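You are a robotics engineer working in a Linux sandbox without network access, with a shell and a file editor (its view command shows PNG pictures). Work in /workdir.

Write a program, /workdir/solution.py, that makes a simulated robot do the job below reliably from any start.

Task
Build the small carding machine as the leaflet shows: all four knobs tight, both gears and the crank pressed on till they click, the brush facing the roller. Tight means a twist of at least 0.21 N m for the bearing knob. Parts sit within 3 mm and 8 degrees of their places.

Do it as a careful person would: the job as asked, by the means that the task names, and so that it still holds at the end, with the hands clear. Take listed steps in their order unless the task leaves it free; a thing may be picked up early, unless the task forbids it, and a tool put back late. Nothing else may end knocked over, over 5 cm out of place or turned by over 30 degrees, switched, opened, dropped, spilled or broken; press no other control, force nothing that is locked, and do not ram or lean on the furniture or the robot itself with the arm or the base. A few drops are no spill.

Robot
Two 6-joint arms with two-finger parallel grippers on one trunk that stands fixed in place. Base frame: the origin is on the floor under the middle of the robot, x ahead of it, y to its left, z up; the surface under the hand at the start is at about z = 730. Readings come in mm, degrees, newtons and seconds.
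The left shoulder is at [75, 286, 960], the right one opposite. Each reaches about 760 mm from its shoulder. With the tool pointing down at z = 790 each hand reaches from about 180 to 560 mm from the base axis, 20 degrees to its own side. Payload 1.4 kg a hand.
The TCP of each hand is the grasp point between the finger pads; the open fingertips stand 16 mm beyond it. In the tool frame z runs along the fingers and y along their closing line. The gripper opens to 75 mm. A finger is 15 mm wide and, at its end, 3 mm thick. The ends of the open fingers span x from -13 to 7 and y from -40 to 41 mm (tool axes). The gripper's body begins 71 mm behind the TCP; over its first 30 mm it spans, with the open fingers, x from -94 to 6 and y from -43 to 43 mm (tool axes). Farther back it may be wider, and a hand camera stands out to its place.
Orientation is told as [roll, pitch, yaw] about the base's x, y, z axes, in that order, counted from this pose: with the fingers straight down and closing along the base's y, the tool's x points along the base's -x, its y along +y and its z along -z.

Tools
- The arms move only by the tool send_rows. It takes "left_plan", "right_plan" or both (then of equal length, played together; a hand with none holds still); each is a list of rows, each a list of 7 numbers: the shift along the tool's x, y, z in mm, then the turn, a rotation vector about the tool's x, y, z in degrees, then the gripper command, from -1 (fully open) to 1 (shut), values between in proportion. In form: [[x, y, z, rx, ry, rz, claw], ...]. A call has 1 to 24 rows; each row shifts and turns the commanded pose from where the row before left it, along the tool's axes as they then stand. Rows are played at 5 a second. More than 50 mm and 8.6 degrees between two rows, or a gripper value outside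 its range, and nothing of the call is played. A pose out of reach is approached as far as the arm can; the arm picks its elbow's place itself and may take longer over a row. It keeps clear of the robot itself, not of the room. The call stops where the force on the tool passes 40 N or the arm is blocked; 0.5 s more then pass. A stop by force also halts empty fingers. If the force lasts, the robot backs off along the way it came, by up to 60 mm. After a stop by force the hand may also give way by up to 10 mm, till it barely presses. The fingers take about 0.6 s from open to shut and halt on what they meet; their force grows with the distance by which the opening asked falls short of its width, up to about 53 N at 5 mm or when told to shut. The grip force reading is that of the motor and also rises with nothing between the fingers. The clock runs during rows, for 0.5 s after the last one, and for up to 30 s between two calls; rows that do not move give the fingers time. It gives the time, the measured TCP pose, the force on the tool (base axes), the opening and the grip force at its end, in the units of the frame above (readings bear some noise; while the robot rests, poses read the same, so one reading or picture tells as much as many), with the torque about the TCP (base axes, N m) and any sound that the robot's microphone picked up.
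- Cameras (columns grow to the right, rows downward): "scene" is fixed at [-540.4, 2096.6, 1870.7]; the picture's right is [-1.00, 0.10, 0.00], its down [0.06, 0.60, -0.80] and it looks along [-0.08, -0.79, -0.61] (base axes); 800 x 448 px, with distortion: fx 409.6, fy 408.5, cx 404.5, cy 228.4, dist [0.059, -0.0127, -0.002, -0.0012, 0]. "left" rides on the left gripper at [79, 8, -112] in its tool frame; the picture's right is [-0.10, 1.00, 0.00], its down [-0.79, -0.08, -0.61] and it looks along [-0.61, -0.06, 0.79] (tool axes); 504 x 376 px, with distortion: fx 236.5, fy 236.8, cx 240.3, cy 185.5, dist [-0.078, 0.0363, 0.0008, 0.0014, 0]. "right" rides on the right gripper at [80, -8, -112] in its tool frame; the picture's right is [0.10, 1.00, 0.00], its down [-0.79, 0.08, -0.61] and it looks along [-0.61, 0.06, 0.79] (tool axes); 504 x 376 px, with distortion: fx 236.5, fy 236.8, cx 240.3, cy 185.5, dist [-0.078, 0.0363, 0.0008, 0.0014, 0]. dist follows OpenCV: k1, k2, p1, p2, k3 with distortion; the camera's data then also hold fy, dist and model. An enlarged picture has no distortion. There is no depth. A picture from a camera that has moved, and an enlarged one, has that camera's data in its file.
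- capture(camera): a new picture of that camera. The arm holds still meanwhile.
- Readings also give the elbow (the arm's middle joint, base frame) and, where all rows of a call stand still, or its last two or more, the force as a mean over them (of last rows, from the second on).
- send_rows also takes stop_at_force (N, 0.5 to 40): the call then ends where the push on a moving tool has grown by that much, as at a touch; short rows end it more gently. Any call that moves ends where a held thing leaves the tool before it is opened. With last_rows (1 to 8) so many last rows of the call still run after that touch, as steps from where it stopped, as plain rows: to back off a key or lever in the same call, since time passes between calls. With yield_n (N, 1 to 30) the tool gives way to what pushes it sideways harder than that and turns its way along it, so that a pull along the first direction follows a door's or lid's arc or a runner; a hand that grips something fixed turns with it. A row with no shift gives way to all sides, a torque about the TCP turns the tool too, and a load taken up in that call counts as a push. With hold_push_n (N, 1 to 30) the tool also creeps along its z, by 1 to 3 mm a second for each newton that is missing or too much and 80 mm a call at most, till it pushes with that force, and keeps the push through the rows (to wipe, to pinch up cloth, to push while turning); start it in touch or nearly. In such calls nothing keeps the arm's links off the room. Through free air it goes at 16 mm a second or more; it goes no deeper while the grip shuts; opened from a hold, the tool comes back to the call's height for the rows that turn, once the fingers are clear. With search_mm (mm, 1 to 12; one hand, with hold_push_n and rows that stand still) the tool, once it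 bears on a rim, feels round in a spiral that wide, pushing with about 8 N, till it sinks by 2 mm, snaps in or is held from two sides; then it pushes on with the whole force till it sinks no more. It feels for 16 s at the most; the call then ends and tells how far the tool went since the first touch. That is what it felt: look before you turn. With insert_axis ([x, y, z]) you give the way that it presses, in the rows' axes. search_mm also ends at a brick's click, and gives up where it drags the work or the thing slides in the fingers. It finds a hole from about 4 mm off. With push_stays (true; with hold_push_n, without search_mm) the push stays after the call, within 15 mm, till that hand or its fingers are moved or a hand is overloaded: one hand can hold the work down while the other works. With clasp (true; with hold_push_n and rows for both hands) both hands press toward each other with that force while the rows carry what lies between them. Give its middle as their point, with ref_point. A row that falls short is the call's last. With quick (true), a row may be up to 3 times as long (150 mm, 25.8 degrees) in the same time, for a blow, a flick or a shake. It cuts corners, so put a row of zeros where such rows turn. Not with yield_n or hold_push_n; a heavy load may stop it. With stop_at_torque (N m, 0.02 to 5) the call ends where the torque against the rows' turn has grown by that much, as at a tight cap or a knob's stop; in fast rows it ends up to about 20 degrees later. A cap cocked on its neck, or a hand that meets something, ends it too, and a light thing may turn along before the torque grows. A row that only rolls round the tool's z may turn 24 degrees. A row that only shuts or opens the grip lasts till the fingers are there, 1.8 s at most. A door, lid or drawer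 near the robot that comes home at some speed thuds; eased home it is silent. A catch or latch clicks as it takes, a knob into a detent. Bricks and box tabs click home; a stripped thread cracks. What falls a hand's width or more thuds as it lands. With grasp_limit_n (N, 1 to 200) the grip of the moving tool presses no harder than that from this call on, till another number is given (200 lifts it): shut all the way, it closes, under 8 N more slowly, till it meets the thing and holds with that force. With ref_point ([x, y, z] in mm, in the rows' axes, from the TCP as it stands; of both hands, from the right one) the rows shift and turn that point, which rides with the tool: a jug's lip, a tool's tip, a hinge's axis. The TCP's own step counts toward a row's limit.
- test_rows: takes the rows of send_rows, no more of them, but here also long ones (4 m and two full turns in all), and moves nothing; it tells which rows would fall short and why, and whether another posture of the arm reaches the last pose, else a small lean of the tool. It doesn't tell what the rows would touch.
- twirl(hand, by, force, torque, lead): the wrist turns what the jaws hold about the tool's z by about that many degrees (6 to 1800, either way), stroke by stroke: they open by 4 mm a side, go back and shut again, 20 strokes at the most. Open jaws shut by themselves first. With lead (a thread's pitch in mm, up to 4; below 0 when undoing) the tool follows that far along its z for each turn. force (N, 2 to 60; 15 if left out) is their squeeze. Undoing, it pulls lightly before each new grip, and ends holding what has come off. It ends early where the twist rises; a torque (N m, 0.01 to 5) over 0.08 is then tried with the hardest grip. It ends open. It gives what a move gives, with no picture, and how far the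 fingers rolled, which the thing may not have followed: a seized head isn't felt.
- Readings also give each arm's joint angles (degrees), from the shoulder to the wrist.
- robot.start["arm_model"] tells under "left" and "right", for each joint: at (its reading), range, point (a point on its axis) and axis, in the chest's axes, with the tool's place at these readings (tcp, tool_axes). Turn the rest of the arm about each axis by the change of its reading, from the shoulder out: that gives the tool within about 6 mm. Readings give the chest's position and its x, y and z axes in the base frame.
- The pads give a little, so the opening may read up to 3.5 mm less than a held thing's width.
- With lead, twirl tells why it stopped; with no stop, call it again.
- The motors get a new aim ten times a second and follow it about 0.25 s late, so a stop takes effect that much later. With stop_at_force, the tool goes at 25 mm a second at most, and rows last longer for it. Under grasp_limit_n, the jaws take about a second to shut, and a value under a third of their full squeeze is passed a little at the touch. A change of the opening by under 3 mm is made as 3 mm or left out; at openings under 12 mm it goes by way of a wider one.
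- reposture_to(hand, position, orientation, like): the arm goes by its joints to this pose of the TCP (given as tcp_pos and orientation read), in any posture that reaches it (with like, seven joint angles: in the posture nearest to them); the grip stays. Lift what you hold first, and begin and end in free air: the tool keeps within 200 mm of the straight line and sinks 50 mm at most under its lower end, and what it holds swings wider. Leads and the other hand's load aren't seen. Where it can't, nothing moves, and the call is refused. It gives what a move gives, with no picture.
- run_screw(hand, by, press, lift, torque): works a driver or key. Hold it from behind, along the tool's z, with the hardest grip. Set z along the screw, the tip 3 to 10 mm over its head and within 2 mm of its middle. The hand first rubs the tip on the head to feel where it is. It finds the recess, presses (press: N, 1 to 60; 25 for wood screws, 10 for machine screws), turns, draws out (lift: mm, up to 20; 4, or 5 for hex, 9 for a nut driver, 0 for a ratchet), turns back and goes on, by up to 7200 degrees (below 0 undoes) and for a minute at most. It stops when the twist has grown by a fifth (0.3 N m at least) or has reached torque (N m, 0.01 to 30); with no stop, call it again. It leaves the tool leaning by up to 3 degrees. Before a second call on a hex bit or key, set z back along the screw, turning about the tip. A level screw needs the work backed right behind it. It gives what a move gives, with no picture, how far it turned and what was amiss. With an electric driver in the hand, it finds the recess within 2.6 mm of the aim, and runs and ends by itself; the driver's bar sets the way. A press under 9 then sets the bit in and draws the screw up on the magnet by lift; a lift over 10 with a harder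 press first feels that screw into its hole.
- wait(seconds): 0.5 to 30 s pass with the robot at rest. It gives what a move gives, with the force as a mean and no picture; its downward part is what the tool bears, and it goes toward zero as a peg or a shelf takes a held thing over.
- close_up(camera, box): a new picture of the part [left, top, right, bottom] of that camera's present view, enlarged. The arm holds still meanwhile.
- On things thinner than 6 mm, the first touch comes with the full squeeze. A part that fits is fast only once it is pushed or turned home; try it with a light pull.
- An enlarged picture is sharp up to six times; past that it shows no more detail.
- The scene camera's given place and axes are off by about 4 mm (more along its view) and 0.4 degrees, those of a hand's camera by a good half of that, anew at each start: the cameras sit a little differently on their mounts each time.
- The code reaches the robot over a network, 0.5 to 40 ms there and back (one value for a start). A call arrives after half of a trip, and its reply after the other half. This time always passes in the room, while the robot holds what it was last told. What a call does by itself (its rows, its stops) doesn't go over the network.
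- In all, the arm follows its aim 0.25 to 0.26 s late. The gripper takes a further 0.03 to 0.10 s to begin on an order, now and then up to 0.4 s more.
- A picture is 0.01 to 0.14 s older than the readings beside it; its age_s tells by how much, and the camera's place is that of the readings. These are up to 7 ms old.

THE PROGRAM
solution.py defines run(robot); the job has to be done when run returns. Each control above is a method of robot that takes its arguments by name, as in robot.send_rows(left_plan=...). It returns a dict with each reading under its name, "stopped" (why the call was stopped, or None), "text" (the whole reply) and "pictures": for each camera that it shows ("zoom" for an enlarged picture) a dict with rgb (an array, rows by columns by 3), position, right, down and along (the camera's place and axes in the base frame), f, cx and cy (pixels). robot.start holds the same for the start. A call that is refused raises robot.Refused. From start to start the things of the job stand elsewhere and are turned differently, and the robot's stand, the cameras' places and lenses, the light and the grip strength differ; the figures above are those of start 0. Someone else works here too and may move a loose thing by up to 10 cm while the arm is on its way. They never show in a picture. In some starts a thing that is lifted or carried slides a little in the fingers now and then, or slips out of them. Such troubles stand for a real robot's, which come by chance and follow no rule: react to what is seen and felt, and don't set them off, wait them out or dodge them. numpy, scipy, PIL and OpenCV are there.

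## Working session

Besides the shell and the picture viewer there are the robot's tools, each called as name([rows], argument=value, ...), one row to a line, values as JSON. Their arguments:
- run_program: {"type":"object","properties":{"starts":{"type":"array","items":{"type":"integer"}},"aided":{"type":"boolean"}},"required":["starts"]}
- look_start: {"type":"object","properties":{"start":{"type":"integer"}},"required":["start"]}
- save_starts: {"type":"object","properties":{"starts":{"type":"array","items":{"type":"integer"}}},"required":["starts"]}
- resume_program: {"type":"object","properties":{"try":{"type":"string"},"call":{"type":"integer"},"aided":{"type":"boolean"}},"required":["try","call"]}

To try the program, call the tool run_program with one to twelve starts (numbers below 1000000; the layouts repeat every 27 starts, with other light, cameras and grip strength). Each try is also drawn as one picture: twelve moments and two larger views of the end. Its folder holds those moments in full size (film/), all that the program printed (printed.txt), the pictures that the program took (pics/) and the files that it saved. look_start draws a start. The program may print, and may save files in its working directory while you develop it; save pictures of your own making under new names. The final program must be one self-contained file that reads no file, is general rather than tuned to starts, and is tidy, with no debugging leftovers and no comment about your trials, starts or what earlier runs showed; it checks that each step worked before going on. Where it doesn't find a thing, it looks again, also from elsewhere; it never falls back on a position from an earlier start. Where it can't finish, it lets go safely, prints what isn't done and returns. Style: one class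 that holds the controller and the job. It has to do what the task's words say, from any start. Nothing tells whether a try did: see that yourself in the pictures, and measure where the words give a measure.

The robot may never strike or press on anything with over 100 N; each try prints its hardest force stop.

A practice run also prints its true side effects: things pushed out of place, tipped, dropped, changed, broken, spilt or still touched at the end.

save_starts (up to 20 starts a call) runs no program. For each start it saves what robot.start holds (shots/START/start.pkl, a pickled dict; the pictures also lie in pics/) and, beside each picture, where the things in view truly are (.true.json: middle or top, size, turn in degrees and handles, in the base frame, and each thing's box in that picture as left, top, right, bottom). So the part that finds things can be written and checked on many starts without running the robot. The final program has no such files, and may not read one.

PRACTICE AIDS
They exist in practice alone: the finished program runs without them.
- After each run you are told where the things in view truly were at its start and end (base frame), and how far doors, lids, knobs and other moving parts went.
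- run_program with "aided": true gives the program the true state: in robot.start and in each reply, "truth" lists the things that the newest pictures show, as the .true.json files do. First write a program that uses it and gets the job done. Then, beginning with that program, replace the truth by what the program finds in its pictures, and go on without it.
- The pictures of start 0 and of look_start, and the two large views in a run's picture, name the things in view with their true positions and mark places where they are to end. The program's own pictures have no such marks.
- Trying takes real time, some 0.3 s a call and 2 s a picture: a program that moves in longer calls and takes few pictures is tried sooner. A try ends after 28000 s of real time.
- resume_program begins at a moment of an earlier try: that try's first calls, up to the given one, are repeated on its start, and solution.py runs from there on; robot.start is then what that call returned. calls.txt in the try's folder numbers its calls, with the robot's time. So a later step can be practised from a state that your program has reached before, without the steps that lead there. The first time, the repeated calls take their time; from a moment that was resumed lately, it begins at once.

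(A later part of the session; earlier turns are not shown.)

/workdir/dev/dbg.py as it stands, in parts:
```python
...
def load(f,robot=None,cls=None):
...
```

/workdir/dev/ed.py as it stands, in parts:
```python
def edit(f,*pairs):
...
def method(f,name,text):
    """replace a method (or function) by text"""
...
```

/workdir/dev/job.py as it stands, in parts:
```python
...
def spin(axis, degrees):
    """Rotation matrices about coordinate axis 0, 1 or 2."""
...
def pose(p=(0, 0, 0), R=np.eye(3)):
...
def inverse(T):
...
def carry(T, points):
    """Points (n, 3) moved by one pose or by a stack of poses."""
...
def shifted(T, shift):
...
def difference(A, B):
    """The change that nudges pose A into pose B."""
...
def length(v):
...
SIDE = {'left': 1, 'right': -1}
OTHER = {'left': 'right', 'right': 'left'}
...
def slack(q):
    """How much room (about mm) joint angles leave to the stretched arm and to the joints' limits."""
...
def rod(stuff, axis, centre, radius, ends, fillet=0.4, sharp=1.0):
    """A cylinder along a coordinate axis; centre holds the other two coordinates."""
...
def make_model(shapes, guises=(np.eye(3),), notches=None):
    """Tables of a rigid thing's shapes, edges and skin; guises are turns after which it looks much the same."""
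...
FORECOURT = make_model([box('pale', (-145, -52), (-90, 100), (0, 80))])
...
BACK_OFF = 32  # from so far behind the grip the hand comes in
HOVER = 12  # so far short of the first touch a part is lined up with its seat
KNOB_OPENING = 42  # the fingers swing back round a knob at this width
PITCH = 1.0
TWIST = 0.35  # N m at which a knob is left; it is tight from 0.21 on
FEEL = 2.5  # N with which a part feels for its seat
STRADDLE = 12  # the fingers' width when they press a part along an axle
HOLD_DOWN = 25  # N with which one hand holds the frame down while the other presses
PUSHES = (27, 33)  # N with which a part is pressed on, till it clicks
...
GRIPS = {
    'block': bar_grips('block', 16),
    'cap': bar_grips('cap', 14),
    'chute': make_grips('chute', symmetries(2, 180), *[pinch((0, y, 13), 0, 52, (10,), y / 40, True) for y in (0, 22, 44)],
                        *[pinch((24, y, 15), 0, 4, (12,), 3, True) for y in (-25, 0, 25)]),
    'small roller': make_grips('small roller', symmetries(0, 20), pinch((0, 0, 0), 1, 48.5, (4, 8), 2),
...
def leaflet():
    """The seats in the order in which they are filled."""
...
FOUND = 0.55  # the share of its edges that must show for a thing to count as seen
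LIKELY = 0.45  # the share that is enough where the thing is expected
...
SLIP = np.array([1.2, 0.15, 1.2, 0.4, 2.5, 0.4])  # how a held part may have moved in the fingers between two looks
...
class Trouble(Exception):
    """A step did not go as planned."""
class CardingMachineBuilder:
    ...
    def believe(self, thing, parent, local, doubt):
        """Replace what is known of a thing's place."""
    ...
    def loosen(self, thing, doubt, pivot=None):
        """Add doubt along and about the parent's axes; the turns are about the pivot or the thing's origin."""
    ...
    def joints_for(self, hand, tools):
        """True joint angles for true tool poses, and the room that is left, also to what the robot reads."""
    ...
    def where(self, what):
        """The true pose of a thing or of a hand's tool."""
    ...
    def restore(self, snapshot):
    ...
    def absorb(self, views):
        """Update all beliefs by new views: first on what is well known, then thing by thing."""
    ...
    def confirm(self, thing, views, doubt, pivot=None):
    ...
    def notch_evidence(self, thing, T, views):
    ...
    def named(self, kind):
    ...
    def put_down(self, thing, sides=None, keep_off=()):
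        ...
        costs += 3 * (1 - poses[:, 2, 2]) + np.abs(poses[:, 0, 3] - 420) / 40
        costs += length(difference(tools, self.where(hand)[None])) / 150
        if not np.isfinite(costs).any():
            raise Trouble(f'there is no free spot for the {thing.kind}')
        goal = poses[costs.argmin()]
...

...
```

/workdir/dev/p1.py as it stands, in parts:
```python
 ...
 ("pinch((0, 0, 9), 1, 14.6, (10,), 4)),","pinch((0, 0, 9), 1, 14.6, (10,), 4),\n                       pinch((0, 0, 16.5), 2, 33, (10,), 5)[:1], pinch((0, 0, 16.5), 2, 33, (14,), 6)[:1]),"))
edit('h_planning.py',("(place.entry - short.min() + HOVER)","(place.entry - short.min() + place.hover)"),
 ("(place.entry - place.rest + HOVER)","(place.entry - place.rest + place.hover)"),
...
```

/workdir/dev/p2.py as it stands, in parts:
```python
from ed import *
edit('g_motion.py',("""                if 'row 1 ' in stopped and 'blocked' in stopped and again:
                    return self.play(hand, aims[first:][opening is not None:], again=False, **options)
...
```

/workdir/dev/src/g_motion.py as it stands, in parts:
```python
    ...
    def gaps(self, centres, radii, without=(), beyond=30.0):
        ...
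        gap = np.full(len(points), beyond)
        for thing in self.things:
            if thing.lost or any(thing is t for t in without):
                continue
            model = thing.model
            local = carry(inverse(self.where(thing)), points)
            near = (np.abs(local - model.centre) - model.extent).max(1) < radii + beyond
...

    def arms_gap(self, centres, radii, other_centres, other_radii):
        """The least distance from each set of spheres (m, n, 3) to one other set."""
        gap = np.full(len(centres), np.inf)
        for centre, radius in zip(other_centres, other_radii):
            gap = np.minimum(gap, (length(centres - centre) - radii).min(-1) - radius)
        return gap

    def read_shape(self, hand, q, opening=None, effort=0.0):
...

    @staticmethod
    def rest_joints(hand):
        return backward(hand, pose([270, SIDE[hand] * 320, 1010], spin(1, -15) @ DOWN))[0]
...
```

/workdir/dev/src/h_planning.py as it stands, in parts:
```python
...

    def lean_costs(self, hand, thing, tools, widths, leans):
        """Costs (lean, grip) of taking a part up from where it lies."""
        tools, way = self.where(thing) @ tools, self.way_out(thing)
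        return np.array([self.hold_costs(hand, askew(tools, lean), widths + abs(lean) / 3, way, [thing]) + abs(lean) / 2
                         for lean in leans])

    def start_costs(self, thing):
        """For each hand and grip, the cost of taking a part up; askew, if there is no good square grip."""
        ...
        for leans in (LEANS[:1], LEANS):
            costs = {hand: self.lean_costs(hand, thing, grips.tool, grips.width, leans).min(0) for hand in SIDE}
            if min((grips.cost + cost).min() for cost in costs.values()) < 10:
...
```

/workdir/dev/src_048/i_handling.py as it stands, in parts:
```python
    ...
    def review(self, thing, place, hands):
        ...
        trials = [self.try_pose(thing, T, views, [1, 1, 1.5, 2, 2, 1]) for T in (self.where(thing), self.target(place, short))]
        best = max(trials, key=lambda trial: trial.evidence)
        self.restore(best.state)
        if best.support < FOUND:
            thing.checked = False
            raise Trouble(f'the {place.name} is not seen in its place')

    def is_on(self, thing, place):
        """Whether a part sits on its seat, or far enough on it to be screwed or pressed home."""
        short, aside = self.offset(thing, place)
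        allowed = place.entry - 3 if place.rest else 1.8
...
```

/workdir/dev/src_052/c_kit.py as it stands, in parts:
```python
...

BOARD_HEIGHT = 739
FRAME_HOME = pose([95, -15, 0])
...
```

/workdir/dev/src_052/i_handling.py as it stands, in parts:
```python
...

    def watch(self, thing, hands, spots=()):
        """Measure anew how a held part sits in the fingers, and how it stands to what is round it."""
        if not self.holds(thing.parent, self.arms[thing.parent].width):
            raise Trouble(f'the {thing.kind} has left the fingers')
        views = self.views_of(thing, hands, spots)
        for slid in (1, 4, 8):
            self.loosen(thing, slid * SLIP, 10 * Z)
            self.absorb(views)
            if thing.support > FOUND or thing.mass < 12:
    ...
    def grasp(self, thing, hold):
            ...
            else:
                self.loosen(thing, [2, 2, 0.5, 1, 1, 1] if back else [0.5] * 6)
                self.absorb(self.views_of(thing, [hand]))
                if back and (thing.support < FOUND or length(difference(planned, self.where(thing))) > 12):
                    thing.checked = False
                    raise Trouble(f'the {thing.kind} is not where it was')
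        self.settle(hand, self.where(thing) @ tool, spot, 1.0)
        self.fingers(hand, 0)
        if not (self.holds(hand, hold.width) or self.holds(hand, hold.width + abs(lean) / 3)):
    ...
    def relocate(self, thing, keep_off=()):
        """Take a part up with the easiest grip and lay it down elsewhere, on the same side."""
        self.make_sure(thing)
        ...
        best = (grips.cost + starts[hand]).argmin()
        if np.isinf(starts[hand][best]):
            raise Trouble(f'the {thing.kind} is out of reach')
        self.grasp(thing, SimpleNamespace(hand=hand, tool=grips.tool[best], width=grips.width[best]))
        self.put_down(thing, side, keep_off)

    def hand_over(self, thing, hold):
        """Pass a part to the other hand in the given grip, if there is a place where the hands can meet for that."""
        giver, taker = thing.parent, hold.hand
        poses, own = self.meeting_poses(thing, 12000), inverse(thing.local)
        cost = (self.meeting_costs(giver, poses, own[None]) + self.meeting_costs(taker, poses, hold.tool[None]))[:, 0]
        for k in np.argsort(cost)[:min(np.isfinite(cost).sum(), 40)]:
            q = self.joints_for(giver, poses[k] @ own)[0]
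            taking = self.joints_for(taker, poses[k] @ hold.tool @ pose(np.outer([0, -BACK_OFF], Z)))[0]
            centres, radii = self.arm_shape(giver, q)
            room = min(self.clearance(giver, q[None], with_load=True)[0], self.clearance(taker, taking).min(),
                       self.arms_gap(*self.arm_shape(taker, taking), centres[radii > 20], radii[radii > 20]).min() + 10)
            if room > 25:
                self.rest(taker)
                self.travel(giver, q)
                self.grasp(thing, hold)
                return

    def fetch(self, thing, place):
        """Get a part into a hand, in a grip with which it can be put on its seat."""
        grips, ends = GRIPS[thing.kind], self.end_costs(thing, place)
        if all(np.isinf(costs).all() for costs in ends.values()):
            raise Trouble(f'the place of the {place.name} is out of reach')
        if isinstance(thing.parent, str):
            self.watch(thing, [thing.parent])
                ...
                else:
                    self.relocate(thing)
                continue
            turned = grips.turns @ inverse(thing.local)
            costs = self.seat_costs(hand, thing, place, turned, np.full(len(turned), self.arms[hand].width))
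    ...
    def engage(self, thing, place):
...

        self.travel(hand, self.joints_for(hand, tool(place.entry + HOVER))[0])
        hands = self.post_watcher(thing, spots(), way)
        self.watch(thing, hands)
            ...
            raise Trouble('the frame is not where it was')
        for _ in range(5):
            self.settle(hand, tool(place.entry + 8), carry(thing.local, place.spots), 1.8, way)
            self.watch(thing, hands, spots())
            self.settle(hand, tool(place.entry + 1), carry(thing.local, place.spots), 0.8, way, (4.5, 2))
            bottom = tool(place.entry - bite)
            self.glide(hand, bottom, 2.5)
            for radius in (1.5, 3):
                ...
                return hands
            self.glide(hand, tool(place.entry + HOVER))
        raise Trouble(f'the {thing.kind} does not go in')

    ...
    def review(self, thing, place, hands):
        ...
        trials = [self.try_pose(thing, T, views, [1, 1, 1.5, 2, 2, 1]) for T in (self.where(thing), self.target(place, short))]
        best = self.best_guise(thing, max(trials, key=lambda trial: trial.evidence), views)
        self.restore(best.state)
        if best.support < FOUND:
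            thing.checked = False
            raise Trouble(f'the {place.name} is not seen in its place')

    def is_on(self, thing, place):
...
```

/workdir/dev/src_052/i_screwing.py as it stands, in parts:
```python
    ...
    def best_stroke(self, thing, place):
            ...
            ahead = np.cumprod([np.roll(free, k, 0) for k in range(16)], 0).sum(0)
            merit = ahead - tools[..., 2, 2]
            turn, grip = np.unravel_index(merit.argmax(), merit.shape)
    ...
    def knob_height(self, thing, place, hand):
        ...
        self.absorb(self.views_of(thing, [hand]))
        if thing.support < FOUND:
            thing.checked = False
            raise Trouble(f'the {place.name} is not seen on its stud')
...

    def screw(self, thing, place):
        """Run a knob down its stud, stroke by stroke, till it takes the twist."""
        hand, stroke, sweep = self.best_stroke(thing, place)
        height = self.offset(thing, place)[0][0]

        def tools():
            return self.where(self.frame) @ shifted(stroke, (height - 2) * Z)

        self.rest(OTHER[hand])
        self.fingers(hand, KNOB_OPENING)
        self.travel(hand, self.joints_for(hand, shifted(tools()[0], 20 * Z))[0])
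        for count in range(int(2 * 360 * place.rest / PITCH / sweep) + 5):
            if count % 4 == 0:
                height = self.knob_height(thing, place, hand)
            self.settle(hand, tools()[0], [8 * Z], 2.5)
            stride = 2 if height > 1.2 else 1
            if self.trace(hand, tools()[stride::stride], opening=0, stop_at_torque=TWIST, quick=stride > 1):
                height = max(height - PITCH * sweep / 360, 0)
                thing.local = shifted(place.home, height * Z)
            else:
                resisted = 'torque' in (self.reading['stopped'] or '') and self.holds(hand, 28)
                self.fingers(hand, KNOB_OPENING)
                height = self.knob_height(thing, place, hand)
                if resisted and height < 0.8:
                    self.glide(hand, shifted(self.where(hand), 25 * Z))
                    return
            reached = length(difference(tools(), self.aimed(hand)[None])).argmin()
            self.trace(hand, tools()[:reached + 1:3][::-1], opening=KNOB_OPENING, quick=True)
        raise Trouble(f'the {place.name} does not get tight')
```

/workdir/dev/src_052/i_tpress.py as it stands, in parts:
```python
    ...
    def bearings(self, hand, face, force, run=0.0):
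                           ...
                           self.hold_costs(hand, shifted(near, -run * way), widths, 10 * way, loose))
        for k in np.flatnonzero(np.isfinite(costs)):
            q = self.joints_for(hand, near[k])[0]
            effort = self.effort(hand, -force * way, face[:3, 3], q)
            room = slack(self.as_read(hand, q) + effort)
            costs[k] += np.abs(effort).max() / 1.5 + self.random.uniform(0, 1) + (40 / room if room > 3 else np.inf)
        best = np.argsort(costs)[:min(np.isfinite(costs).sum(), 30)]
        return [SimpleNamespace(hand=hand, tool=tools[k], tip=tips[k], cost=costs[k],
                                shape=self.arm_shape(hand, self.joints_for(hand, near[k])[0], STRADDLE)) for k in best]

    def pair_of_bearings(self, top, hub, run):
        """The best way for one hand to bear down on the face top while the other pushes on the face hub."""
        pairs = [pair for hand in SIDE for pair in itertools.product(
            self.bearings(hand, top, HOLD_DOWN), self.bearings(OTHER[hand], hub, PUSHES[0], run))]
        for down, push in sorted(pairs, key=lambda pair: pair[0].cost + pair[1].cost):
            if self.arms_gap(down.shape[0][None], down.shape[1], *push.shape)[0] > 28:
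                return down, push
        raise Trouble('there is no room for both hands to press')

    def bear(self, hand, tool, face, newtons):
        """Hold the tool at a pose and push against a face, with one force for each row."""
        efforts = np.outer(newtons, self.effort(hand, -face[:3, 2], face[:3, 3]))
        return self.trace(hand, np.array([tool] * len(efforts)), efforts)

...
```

```bash
cd /workdir/dev; export PYTHONPATH=/workdir/dev:$PYTHONPATH; cat > p3.py <<'E'
from ed import *
method('i_handling.py','hand_over','''
    def hand_over(self, thing, hold):
        """Pass a part to the other hand in the given grip, if there is a place where the hands can meet for that."""
        giver, taker, options = thing.parent, hold.hand, []
        poses, own = self.meeting_poses(thing, 12000), inverse(thing.local)
        cost = (self.meeting_costs(giver, poses, own[None]) + self.meeting_costs(taker, poses, hold.tool[None]))[:, 0]
        for k in np.argsort(cost)[:min(np.isfinite(cost).sum(), 60)]:
            q = self.joints_for(giver, poses[k] @ own)[0]
            taking = self.joints_for(taker, poses[k] @ hold.tool @ pose(np.outer([0, -BACK_OFF], Z)))[0]
            centres, radii = self.arm_shape(giver, q)
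            room = min(self.clearance(giver, q[None], with_load=True)[0], self.clearance(taker, taking).min(),
                       self.arms_gap(*self.arm_shape(taker, taking), centres[radii > 20], radii[radii > 20]).min() + 10)
            if room > 25:
                centres, radii = self.read_shape(giver, q)
                seeming = self.arms_gap(*self.read_shape(taker, taking), centres[radii > 9], radii[radii > 9]).min()
                options.append((cost[k] + max(12 - seeming, 0) / 2, q))
                if seeming > 12:
                    break
        if options:
            self.rest(taker)
            self.travel(giver, min(options, key=lambda option: option[0])[1])
            self.grasp(thing, hold)
''')
method('i_handling.py','watch','''
    def watch(self, thing, hands, spots=()):
        """Measure anew how a held part sits in the fingers, and how it stands to what is round it."""
        if not self.holds(thing.parent, self.arms[thing.parent].width):
            raise Trouble(f'the {thing.kind} has left the fingers')
        if not self.confirm(thing, self.views_of(thing, hands, spots), SLIP, 10 * Z):
            raise Trouble(f'the {thing.kind} is not seen in the fingers')
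''')
edit('i_handling.py',("""            else:
                self.loosen(thing, [2, 2, 0.5, 1, 1, 1] if back else [0.5] * 6)
                self.absorb(self.views_of(thing, [hand]))
                if back and (thing.support < FOUND or length(difference(planned, self.where(thing))) > 12):
                    thing.checked = False
                    raise Trouble(f'the {thing.kind} is not where it was')
""","""            elif back:
                seen = self.confirm(thing, self.views_of(thing, [hand]), [2, 2, 0.5, 1, 1, 1])
                if not seen or length(difference(planned, self.where(thing))) > 12:
                    thing.checked, thing.left_at = False, None
                    raise Trouble(f'the {thing.kind} is not where it was')
            else:
                self.loosen(thing, [0.5] * 6)
                self.absorb(self.views_of(thing, [hand]))
"""),
("""        self.travel(hand, self.joints_for(hand, tool(place.entry + HOVER))[0])
""","""        self.travel(hand, self.joints_for(hand, tool(place.entry + place.hover))[0])
"""),
("""        for _ in range(5):
            self.settle(hand, tool(place.entry + 8)""","""        for _ in range(5):
            if place.hover > HOVER:
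                self.settle(hand, tool(place.entry + place.hover - 4), carry(thing.local, place.spots), 1.8, way)
                self.watch(thing, hands)
                self.settle(hand, tool(place.entry + place.hover - 8), carry(thing.local, place.spots), 1.2, way)
            self.settle(hand, tool(place.entry + 8)"""),
("            self.glide(hand, tool(place.entry + HOVER))\n","            self.glide(hand, tool(place.entry + place.hover))\n"),
("""        best = self.best_guise(thing, max(trials, key=lambda trial: trial.evidence), views)
        self.restore(best.state)
        if best.support < FOUND:
            thing.checked = False
            raise Trouble(f'the {place.name} is not seen in its place')
""","""        best = max(trials, key=lambda trial: trial.evidence)
        self.restore(best.state)
        if best.support < LIKELY:
            thing.checked = False
            raise Trouble(f'the {place.name} is not seen in its place')
        if thing.kind == 'block' and self.notch_evidence(thing, best.pose, views) < 4:
            thing.checked, thing.left_at = False, None
            raise Trouble(f'the notches of the {place.name} are not seen')
"""),
("""        if np.isinf(starts[hand][best]):
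            raise Trouble(f'the {thing.kind} is out of reach')
        self.grasp(thing, SimpleNamespace(hand=hand, tool=grips.tool[best], width=grips.width[best]))
        self.put_down(thing, side, keep_off)
""","""        if np.isinf(starts[hand][best]):
            return False
        self.grasp(thing, SimpleNamespace(hand=hand, tool=grips.tool[best], width=grips.width[best]))
        self.put_down(thing, side, keep_off)
        return True

    def uncover(self, thing):
        \"\"\"Make room for the fingers round a part by laying aside the nearest loose part that can be taken up.\"\"\"
        T = self.where(thing)
        gaps = [(self.room_off(t.model, self.where(t)[None], [(thing.model, T)])[0], t)
                for t in self.loose_parts() if t is not thing]
        for gap, other in sorted(gaps, key=lambda item: item[0]):
            if gap < 80 and self.relocate(other, [(ELBOW_ROOM, pose(T[:3, 3])), (thing.model, T)]):
                return
        thing.checked = False
        raise Trouble(f'the {thing.kind} is out of reach')
"""),
('''"""Take a part up with the easiest grip and lay it down elsewhere, on the same side."""''','''"""Take a part up with the easiest grip, if there is any, and lay it down elsewhere on the same side."""'''),
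("""                else:
                    self.relocate(thing)
""","""                elif not self.relocate(thing):
                    self.uncover(thing)
"""),
("""        for thing in self.things:
            if thing.kind in LOOSE and thing.parent is self.bench and not thing.lost:
                if self.room_off(thing.model, self.where(thing)[None], keep_off)[0] < 14:
                    self.relocate(thing, keep_off)
""","""        for thing in self.loose_parts():
            while self.room_off(thing.model, self.where(thing)[None], keep_off)[0] < 14:
                if self.relocate(thing, keep_off):
                    break
                self.uncover(thing)

    def loose_parts(self):
        return [t for t in self.things if t.kind in LOOSE and t.parent is self.bench and not t.lost]
"""))
edit('c_kit.py',("BOARD_HEIGHT = 739","# The room that a hand likes to have round a part.\nELBOW_ROOM = make_model([rod('pale', 2, (0, 0), 55, (-60, 100))])\n\nBOARD_HEIGHT = 739"))
method('i_tpress.py','pair_of_bearings','''
    def pair_of_bearings(self, top, hub, run):
        """The best way for one hand to bear down on the face top while the other pushes on the face hub."""
        options = []
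        for hand in SIDE:
            for down, push in itertools.product(self.bearings(hand, top, HOLD_DOWN), self.bearings(OTHER[hand], hub, PUSHES[0], run)):
                true, seeming = (self.arms_gap(a[0][None], a[1], *b)[0] for a, b in zip(down.shapes, push.shapes))
                if true > 28:
                    options.append((down.cost + push.cost + max(25 - seeming, 0) / 2, down, push))
        if not options:
            raise Trouble('there is no room for both hands to press')
        return min(options, key=lambda option: option[0])[1:]
''')
edit('i_tpress.py',("""        for k in np.flatnonzero(np.isfinite(costs)):
            q = self.joints_for(hand, near[k])[0]
            effort = self.effort(hand, -force * way, face[:3, 3], q)
            room = slack(self.as_read(hand, q) + effort)
            costs[k] += np.abs(effort).max() / 1.5 + self.random.uniform(0, 1) + (40 / room if room > 3 else np.inf)
        best = np.argsort(costs)[:min(np.isfinite(costs).sum(), 30)]
        return [SimpleNamespace(hand=hand, tool=tools[k], tip=tips[k], cost=costs[k],
                                shape=self.arm_shape(hand, self.joints_for(hand, near[k])[0], STRADDLE)) for k in best]
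""","""        options = []
        for k in np.flatnonzero(np.isfinite(costs)):
            q = self.joints_for(hand, near[k])[0]
            effort = self.effort(hand, -force * way, face[:3, 3], q)
            room = slack(self.as_read(hand, q) + effort)
            if room > 3:
                shapes = self.arm_shape(hand, q, STRADDLE), self.read_shape(hand, q, STRADDLE, effort)
                cost = costs[k] + np.abs(effort).max() / 1.5 + 40 / room
                options.append(SimpleNamespace(hand=hand, tool=tools[k], tip=tips[k], cost=cost, shapes=shapes))
        return sorted(options, key=lambda option: option.cost)[:30]
"""))
edit('g_motion.py',("""        gap = np.full(len(centres), np.inf)
        for centre, radius in zip(other_centres, other_radii):
            gap = np.minimum(gap, (length(centres - centre) - radii).min(-1) - radius)
        return gap
""","""        gap = (cdist(centres.reshape(-1, 3), other_centres) - other_radii).min(1, initial=np.inf)
        return (gap.reshape(centres.shape[:-1]) - radii).min(-1)
"""),("    def arms_gap(self, centres","    @staticmethod\n    def arms_gap(centres"))
edit('i_screwing.py',("merit = ahead - tools[..., 2, 2]","merit = ahead - tools[..., 2, 2] - self.dislike(frame @ tools) * (ahead > 2)"),
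 ("        if thing.support < FOUND:\n","        if thing.support < LIKELY:\n"))
method('i_screwing.py','screw','''
    def screw(self, thing, place):
        """Run a knob down its stud, stroke by stroke, till it takes the twist."""
        hand, stroke, sweep = self.best_stroke(thing, place)
        height, spot = self.offset(thing, place)[0][0], [8 * Z]

        def tools(above=0):
            return self.where(self.frame) @ shifted(stroke, (height - 1.5 + above) * Z)

        self.rest(OTHER[hand])
        self.fingers(hand, KNOB_OPENING)
        self.travel(hand, self.joints_for(hand, tools(30)[0])[0])
        for above in (26, 22):
            height = self.knob_height(thing, place, hand)
            self.settle(hand, tools(above)[0], spot, 2)
        for count in range(int(2 * 360 * place.rest / PITCH / sweep) + 5):
            if count % 4 == 1:
                height = self.knob_height(thing, place, hand)
            self.settle(hand, tools()[0], spot, 2.5, 0 * Z)
            turn, head = tools()[1:], self.where(thing)[:3, 3] + 27 * Z
            efforts = [self.effort(hand, -FEEL * Z, head, q) for q in self.joints_for(hand, turn)[0]]
            if self.trace(hand, turn, np.r_[efforts[:-1], np.zeros((1, 6))], opening=0, stop_at_torque=TWIST):
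                height = max(height - PITCH * sweep / 360, 0)
                thing.local = shifted(place.home, height * Z)
            else:
                resisted = 'torque' in (self.reading['stopped'] or '') and self.holds(hand, 28)
                self.fingers(hand, KNOB_OPENING)
                height = self.knob_height(thing, place, hand)
                if resisted and height < 0.8:
                    self.glide(hand, shifted(self.where(hand), 25 * Z))
                    return
            reached = length(difference(tools(), self.aimed(hand)[None])).argmin()
            self.trace(hand, tools()[np.r_[reached:0:-2, 0]], opening=KNOB_OPENING, quick=True)
        raise Trouble(f'the {place.name} does not get tight')
''')
E
python3 p3.py; python3 build.py; cat > t20.py <<'E'
from t8 import *
b=off('051_start12/cp_small_gear.pkl')
place=b.seats[16];thing=b.named(place.kind)[0]
knob=min((o for o in b.seats if o.kind=='knob'),key=lambda o: length(o.home[:3,3]-place.home[:3,3]))
t=time.time()
d,p=b.pair_of_bearings(b.where(knob.part)@pose(33*Z),b.target(place,6)@pose(-place.spots[0],spin(1,-90)),6)
print(time.time()-t,d.hand,d.cost,p.cost,d.tool[:3,2],p.tool[:3,2],[b.arms_gap(a[0][None],a[1],*c)[0] for a,c in zip(d.shapes,p.shapes)])
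for run,cp,kind in (('051_start16','t4','knob'),('051_start2','t1','washer')):
    b=off(run+'/cp_%s.pkl'%cp)
    for th in b.named(kind):
        if th.parent is b.bench:
            st=b.start_costs(th);print(run,kind,f1(th.local[:3,3]),{h:(np.isfinite(c).sum(),(c+GRIPS[kind].cost).min().round(1)) for h,c in st.items()})
            T=b.where(th);print([(t.kind,b.room_off(t.model,b.where(t)[None],[(th.model,T)])[0].round(0),min(c.min() for c in b.start_costs(t).values()).round(1)) for t in b.loose_parts() if t is not th])
E
python3 t20.py
```

```text
0.39457178115844727 right 10.303777787842062 16.595976000167283 [ 0.    0.71 -0.71] [-0.26  0.   -0.97] [np.float64(71.32943549874551), np.float64(33.069906744412265)]
051_start16 knob [14.9 -56.4 13.6] {'left': (np.int64(0), np.float64(inf)), 'right': (np.int64(0), np.float64(inf))}
[('brush', np.float64(5.0), np.float64(0.3))]
051_start2 washer [-130.2 -90.2 8.1] {'left': (np.int64(0), np.float64(inf)), 'right': (np.int64(0), np.float64(inf))}
[('brush', np.float64(3.0), np.float64(0.4)), ('knob', np.float64(57.0), np.float64(0.3)), ('knob', np.float64(90.0), np.float64(0.3)), ('knob', np.float64(90.0), np.float64(0.3)), ('knob', np.float64(90.0), np.float64(0.3))]
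```

```bash
cd /workdir/dev; export PYTHONPATH=/workdir/dev:$PYTHONPATH; cat > p4.py <<'E'
from ed import *
method('i_handling.py','uncover','''
    def uncover(self, thing, keep_off=()):
        """Make room for the fingers round a part by laying aside the loose parts that keep them from it."""
        T = self.where(thing)
        near = sorted((t for t in self.loose_parts() if t is not thing), key=lambda t: self.gap_between(t, thing))
        for count in range(1, min(len(near), 3) + 1):
            if any(np.isfinite(costs).any() for costs in self.start_costs(thing, near[:count]).values()):
                moved = [self.relocate(t, [(ELBOW_ROOM, pose(T[:3, 3])), (thing.model, T), *keep_off]) for t in near[:count]]
                if any(moved):
                    return
        thing.checked = False
        raise Trouble(f'the {thing.kind} is out of reach')

    def gap_between(self, thing, other):
        return self.room_off(thing.model, self.where(thing)[None], [(other.model, self.where(other))])[0]
''')
edit('i_handling.py',("""            while self.room_off(thing.model, self.where(thing)[None], keep_off)[0] < 14:
                if self.relocate(thing, keep_off):
                    break
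                self.uncover(thing)
""","""            if self.room_off(thing.model, self.where(thing)[None], keep_off)[0] < 14 and not self.relocate(thing, keep_off):
                self.uncover(thing, keep_off)
                self.relocate(thing, keep_off)
"""))
edit('h_planning.py',("def lean_costs(self, hand, thing, tools, widths, leans):","def lean_costs(self, hand, thing, tools, widths, leans, without=()):"),
 ("widths + abs(lean) / 3, way, [thing])","widths + abs(lean) / 3, way, [thing, *without])"),
 ("def start_costs(self, thing):","def start_costs(self, thing, without=()):"),
 ("grips.tool, grips.width, leans).min(0)","grips.tool, grips.width, leans, without).min(0)"))
E
python3 p4.py; python3 build.py; cat > t20.py <<'E'
from t8 import *
for run,cp,kind in (('051_start16','t4','knob'),('051_start2','t1','washer')):
    b=off(run+'/cp_%s.pkl'%cp)
    for th in b.named(kind):
        if th.parent is b.bench:
            near = sorted((t for t in b.loose_parts() if t is not th), key=lambda t: b.gap_between(t, th))
            st=b.start_costs(th,near[:1]);print(run,kind,f1(th.local[:3,3]),{h:(np.isfinite(c).sum(),(c+GRIPS[kind].cost).min().round(1)) for h,c in st.items()})
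E
python3 t20.py; cd ..; ./full.sh
```

```text
051_start16 knob [14.9 -56.4 13.6] {'left': (np.int64(2), np.float64(17.4)), 'right': (np.int64(2), np.float64(17.1))}
051_start2 washer [-130.2 -90.2 8.1] {'left': (np.int64(214), np.float64(1.8)), 'right': (np.int64(490), np.float64(0.8))}
```

```bash
cd /workdir/dev; cat t5.py | head -60; cat truth.py | head -50
```

```text
from dbg import *
from truth import offset
def upgrade(b):
    b.cov=np.zeros((0,0))
    for a in b.arms.values():
        e=a.errors
        if len(e)==30: a.errors=np.r_[e[0:6],e[12:18],e[18:24],e[24:30],e[6:12],0,0,0]
        a.slot=b.new_slot(ARM_DOUBT);a.sag=np.zeros(6);a.width=getattr(a,'width',0)
    for t in b.things:
        t.slot=b.new_slot([.3]*6);t.left_at=None;t.checked=True
    return b
def do(s):
    b,x=load(f'/workdir/dev/st/found{s}.pkl');upgrade(b);b.seats=leaflet();out=f'{s} {offset(s)[:2]}';t0=time.time()
    used=[]
    for p in b.seats:
        goal=b.station(p)
        if goal is not None and p.kind!='knob':
            new=inverse(b.where(b.bench))@goal
            if length(difference(new,b.frame.local))>5:
                start=b.where(b.frame);sweep=nudged(start,np.outer([.35,.7,1],difference(start,goal)))
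                out+=' <'+','.join(t.kind for t in b.things if t.kind in LOOSE and t.parent is b.bench and not t.lost and b.room_off(t.model,b.where(t)[None],[(b.frame.model,T) for T in sweep])[0]<14)
                for end in (0,1):
                    way=(carry(goal,NEAR_STUDS)-carry(start,NEAR_STUDS))[end]
                    try: out+=' '+b.stud_grip(NEAR_STUDS[end],way)[0][0]+'%.0f'%length(way)
                    except Trouble: out+=' !!stud'
                out+='>';b.frame.local=new
        parts=[t for t in b.named(p.kind) if not t.lost and not any(t is u for u in used)]
        if not parts: out+=f' | {p.name} none';continue
        ends=b.end_costs(parts[0],p);st=[b.start_costs(t) for t in parts];g=GRIPS[p.kind]
        k=int(np.argmin([min(min((g.cost+a[h]+ends[h]).min(),(g.cost+a[h]).min()+30) for h in SIDE) for a in st]));t=parts[k]
        nm=''.join(w[0] for w in p.name.split()) if ' ' in p.name else p.name
        r=b.plan(t,st[k],ends)
        if r: out+=f' {nm}:'+''.join(h.hand[0].upper() for h in r)+'%.0f'%r[0].cost
        else: out+=f' {nm}:!!'+('s' if all(np.isinf(v).all() for v in st[k].values()) else '')+('e' if all(np.isinf(v).all() for v in ends.values()) else '')
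        used.append(t);b.believe(t,b.frame,p.home,[.1]*6);p.part=t
        if p.kind=='knob':
            try: h,_,sw=b.best_stroke(t,p);out+='/%s%d'%(h[0],sw)
            except Trouble: out+='/!!'
    print(out,'%.0fs'%(time.time()-t0),flush=True)
if __name__=='__main__':
    for s in eval(sys.argv[1]): do(s)
import json,pickle,numpy as np
def things(s):
    seen={}
    for c in ['scene','left','right']:
        for t in json.load(open(f'/workdir/shots/{s}/pics/000_{c}.true.json'))['things']:
            seen[(t['name'],tuple(t['centre']))]=t
    return [seen[k] for k in sorted(seen)]
def offset(s):
    p=[t for t in things(s) if t['name']=='batt pick'][0]['centre'];return np.array([p[0]-485,p[1]+25,0])
if __name__=='__main__':
  for s in range(29):
    o=offset(s);T=things(s)
    f=lambda n:' '.join('(%d %d %d|%d %d)'%(t['centre'][0]-o[0],t['centre'][1]-o[1],t['centre'][2],t['yaw'],t['tilt']) for t in T if t['name']==n)
    print(s,'%d,%d'%tuple(o[:2]),'B',f('bearing block'),'C',f('bearing cap'),'ch',f('feed chute'),'br',f('packer brush'),'K',f('bearing knob').replace('|',' ').replace(' 0)',')'))
```

```bash
cd /workdir/dev; export PYTHONPATH=/workdir/dev:$PYTHONPATH; cat > t21.py <<'E'
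from t5 import *
from t8 import defaults
for s in range(27):
    b,x=load(f'/workdir/dev/st/found{s}.pkl');upgrade(b);b.seats=leaflet();defaults(b)
    out=f'{s} {offset(s)[0]:.0f}'
    loose=[t for t in b.loose_parts() if t.kind in ('cap','knob','brush')]
    def cost(t): return min((GRIPS[t.kind].cost+c).min() for c in b.start_costs(t).values())
    for t in b.things:
        if t.kind in ('chute','block'): t.lost=True
    before=[cost(t) for t in loose]
    for k in (0,1,2,3,4):
        p=b.seats[k];t=b.named(p.kind)[k==2];b.believe(t,b.frame,p.home,[.1]*6)
    after=[cost(t) for t in loose]
    for t,a,c in zip(loose,before,after):
        if c>9: out+=' | %s %s %.0f>%.0f'%(t.kind,f1(t.local[:3,3]-FRAME_HOME[:3,3]),a,c)
    print(out,flush=True)
E
sed -i 's/^from dbg import \*/from tracing import */' t5.py; sed -i 's/upgrade(b);b.seats=leaflet();out/upgrade(b);defaults(b);b.seats=leaflet();out/' t5.py; time python3 t21.py
```

```text
0 0
1 -150
2 0
3 -150
4 -150
5 -50
6 -100
7 -150
8 0
9 -150
10 -150
11 -150
12 -100Traceback (most recent call last):
  File "/workdir/dev/t21.py", line 4, in <module>
    b,x=load(f'/workdir/dev/st/found{s}.pkl');upgrade(b);b.seats=leaflet();defaults(b)
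        ~~~~^^^^^^^^^^^^^^^^^^^^^^^^^^^^^^^^^
  File "/workdir/dev/dbg.py", line 25, in load
    d,extra=pickle.load(open(f,'rb'));b=object.__new__(cls or CardingMachineBuilder);b.__dict__.update(d);b.robot=robot
                        ~~~~^^^^^^^^
FileNotFoundError: [Errno 2] No such file or directory: '/workdir/dev/st/found13.pkl'

real	0m21.734s
user	0m21.591s
sys	0m0.152s
```

```bash
cd /workdir/dev; export PYTHONPATH=/workdir/dev:$PYTHONPATH; ls st | tr '\n' ' '; sed -i 's/^for s in range(27):/for s in range(13,27):\n    if not os.path.exists(f"st\/found{s}.pkl"): continue/' t21.py; python3 t21.py; python3 t5.py "[5,6,19]"
```

```text
found0.pkl found1.pkl found10.pkl found11.pkl found12.pkl found14.pkl found15.pkl found16.pkl found17.pkl found18.pkl found19.pkl found2.pkl found20.pkl found21.pkl found22.pkl found23.pkl found25.pkl found26.pkl found3.pkl found4.pkl found5.pkl found6.pkl found7.pkl found8.pkl found9.pkl 14 -100
15 -100
16 -150 | knob [-81.1 -41.7 14.3] inf>inf
17 -100
18 50
19 -50
20 0
21 -100
22 -150
23 -150
25 -150
26 -150
5 [-50. 100.] <chute,brush,knob l82 l28> fc:LRL26 fb:L4 nb:L3 lr:L6 sr:RL13 fc:RL20 nc:RL17 <brush,knob r55 r7> flw:L5 frw:R5 nlw:L3 nrw:R3 flk:L1/l120 frk:R2/r105 nlk:L1/l180 nrk:LRL23/r135 lg:L1 sg:R2 crank:RL14 pick:L1 brush:!!s 17s
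6 [-100.  150.] fc:L4 fb:L9 nb:L3 lr:L2 sr:RL11 fc:RL23 nc:RL16 flw:L3 frw:R4 nlw:L2 nrw:R3 flk:L1/l135 frk:R2/r120 nlk:L1/l210 nrk:L2/l135 lg:L1 sg:L2 crank:LR15 pick:L1 brush:!!s 14s
19 [-50. 200.] <chute,knob l77 l27> fc:L7 fb:L4 nb:L3 lr:LRL25 sr:RL13 fc:L16 nc:RL16 <knob r51 r6> flw:L5 frw:R6 nlw:L2 nrw:L3 flk:L1/l120 frk:L2/l105 nlk:L1/l195 nrk:!!s/l150 lg:L1 sg:L2 crank:LR14 pick:L1 brush:LRL24 19s
```

```bash
cd /workdir/dev; export PYTHONPATH=/workdir/dev:$PYTHONPATH; python3 - <<'E'
from ed import *
edit('i_handling.py',("        costs += length(difference(tools, self.where(hand)[None])) / 150\n","        costs += length(difference(tools, self.where(hand)[None])) / 150\n        costs += 4 * (self.room_off(thing.model, poses, [(FORECOURT, self.where(self.frame))]) < 14)\n"))
E
cd ..; ./full.sh; python3 -c "import ast;ast.parse(open('dev/job.py').read())"; python3 -m pyflakes dev/job.py 2>/dev/null | head
```

```text
(no output)
```

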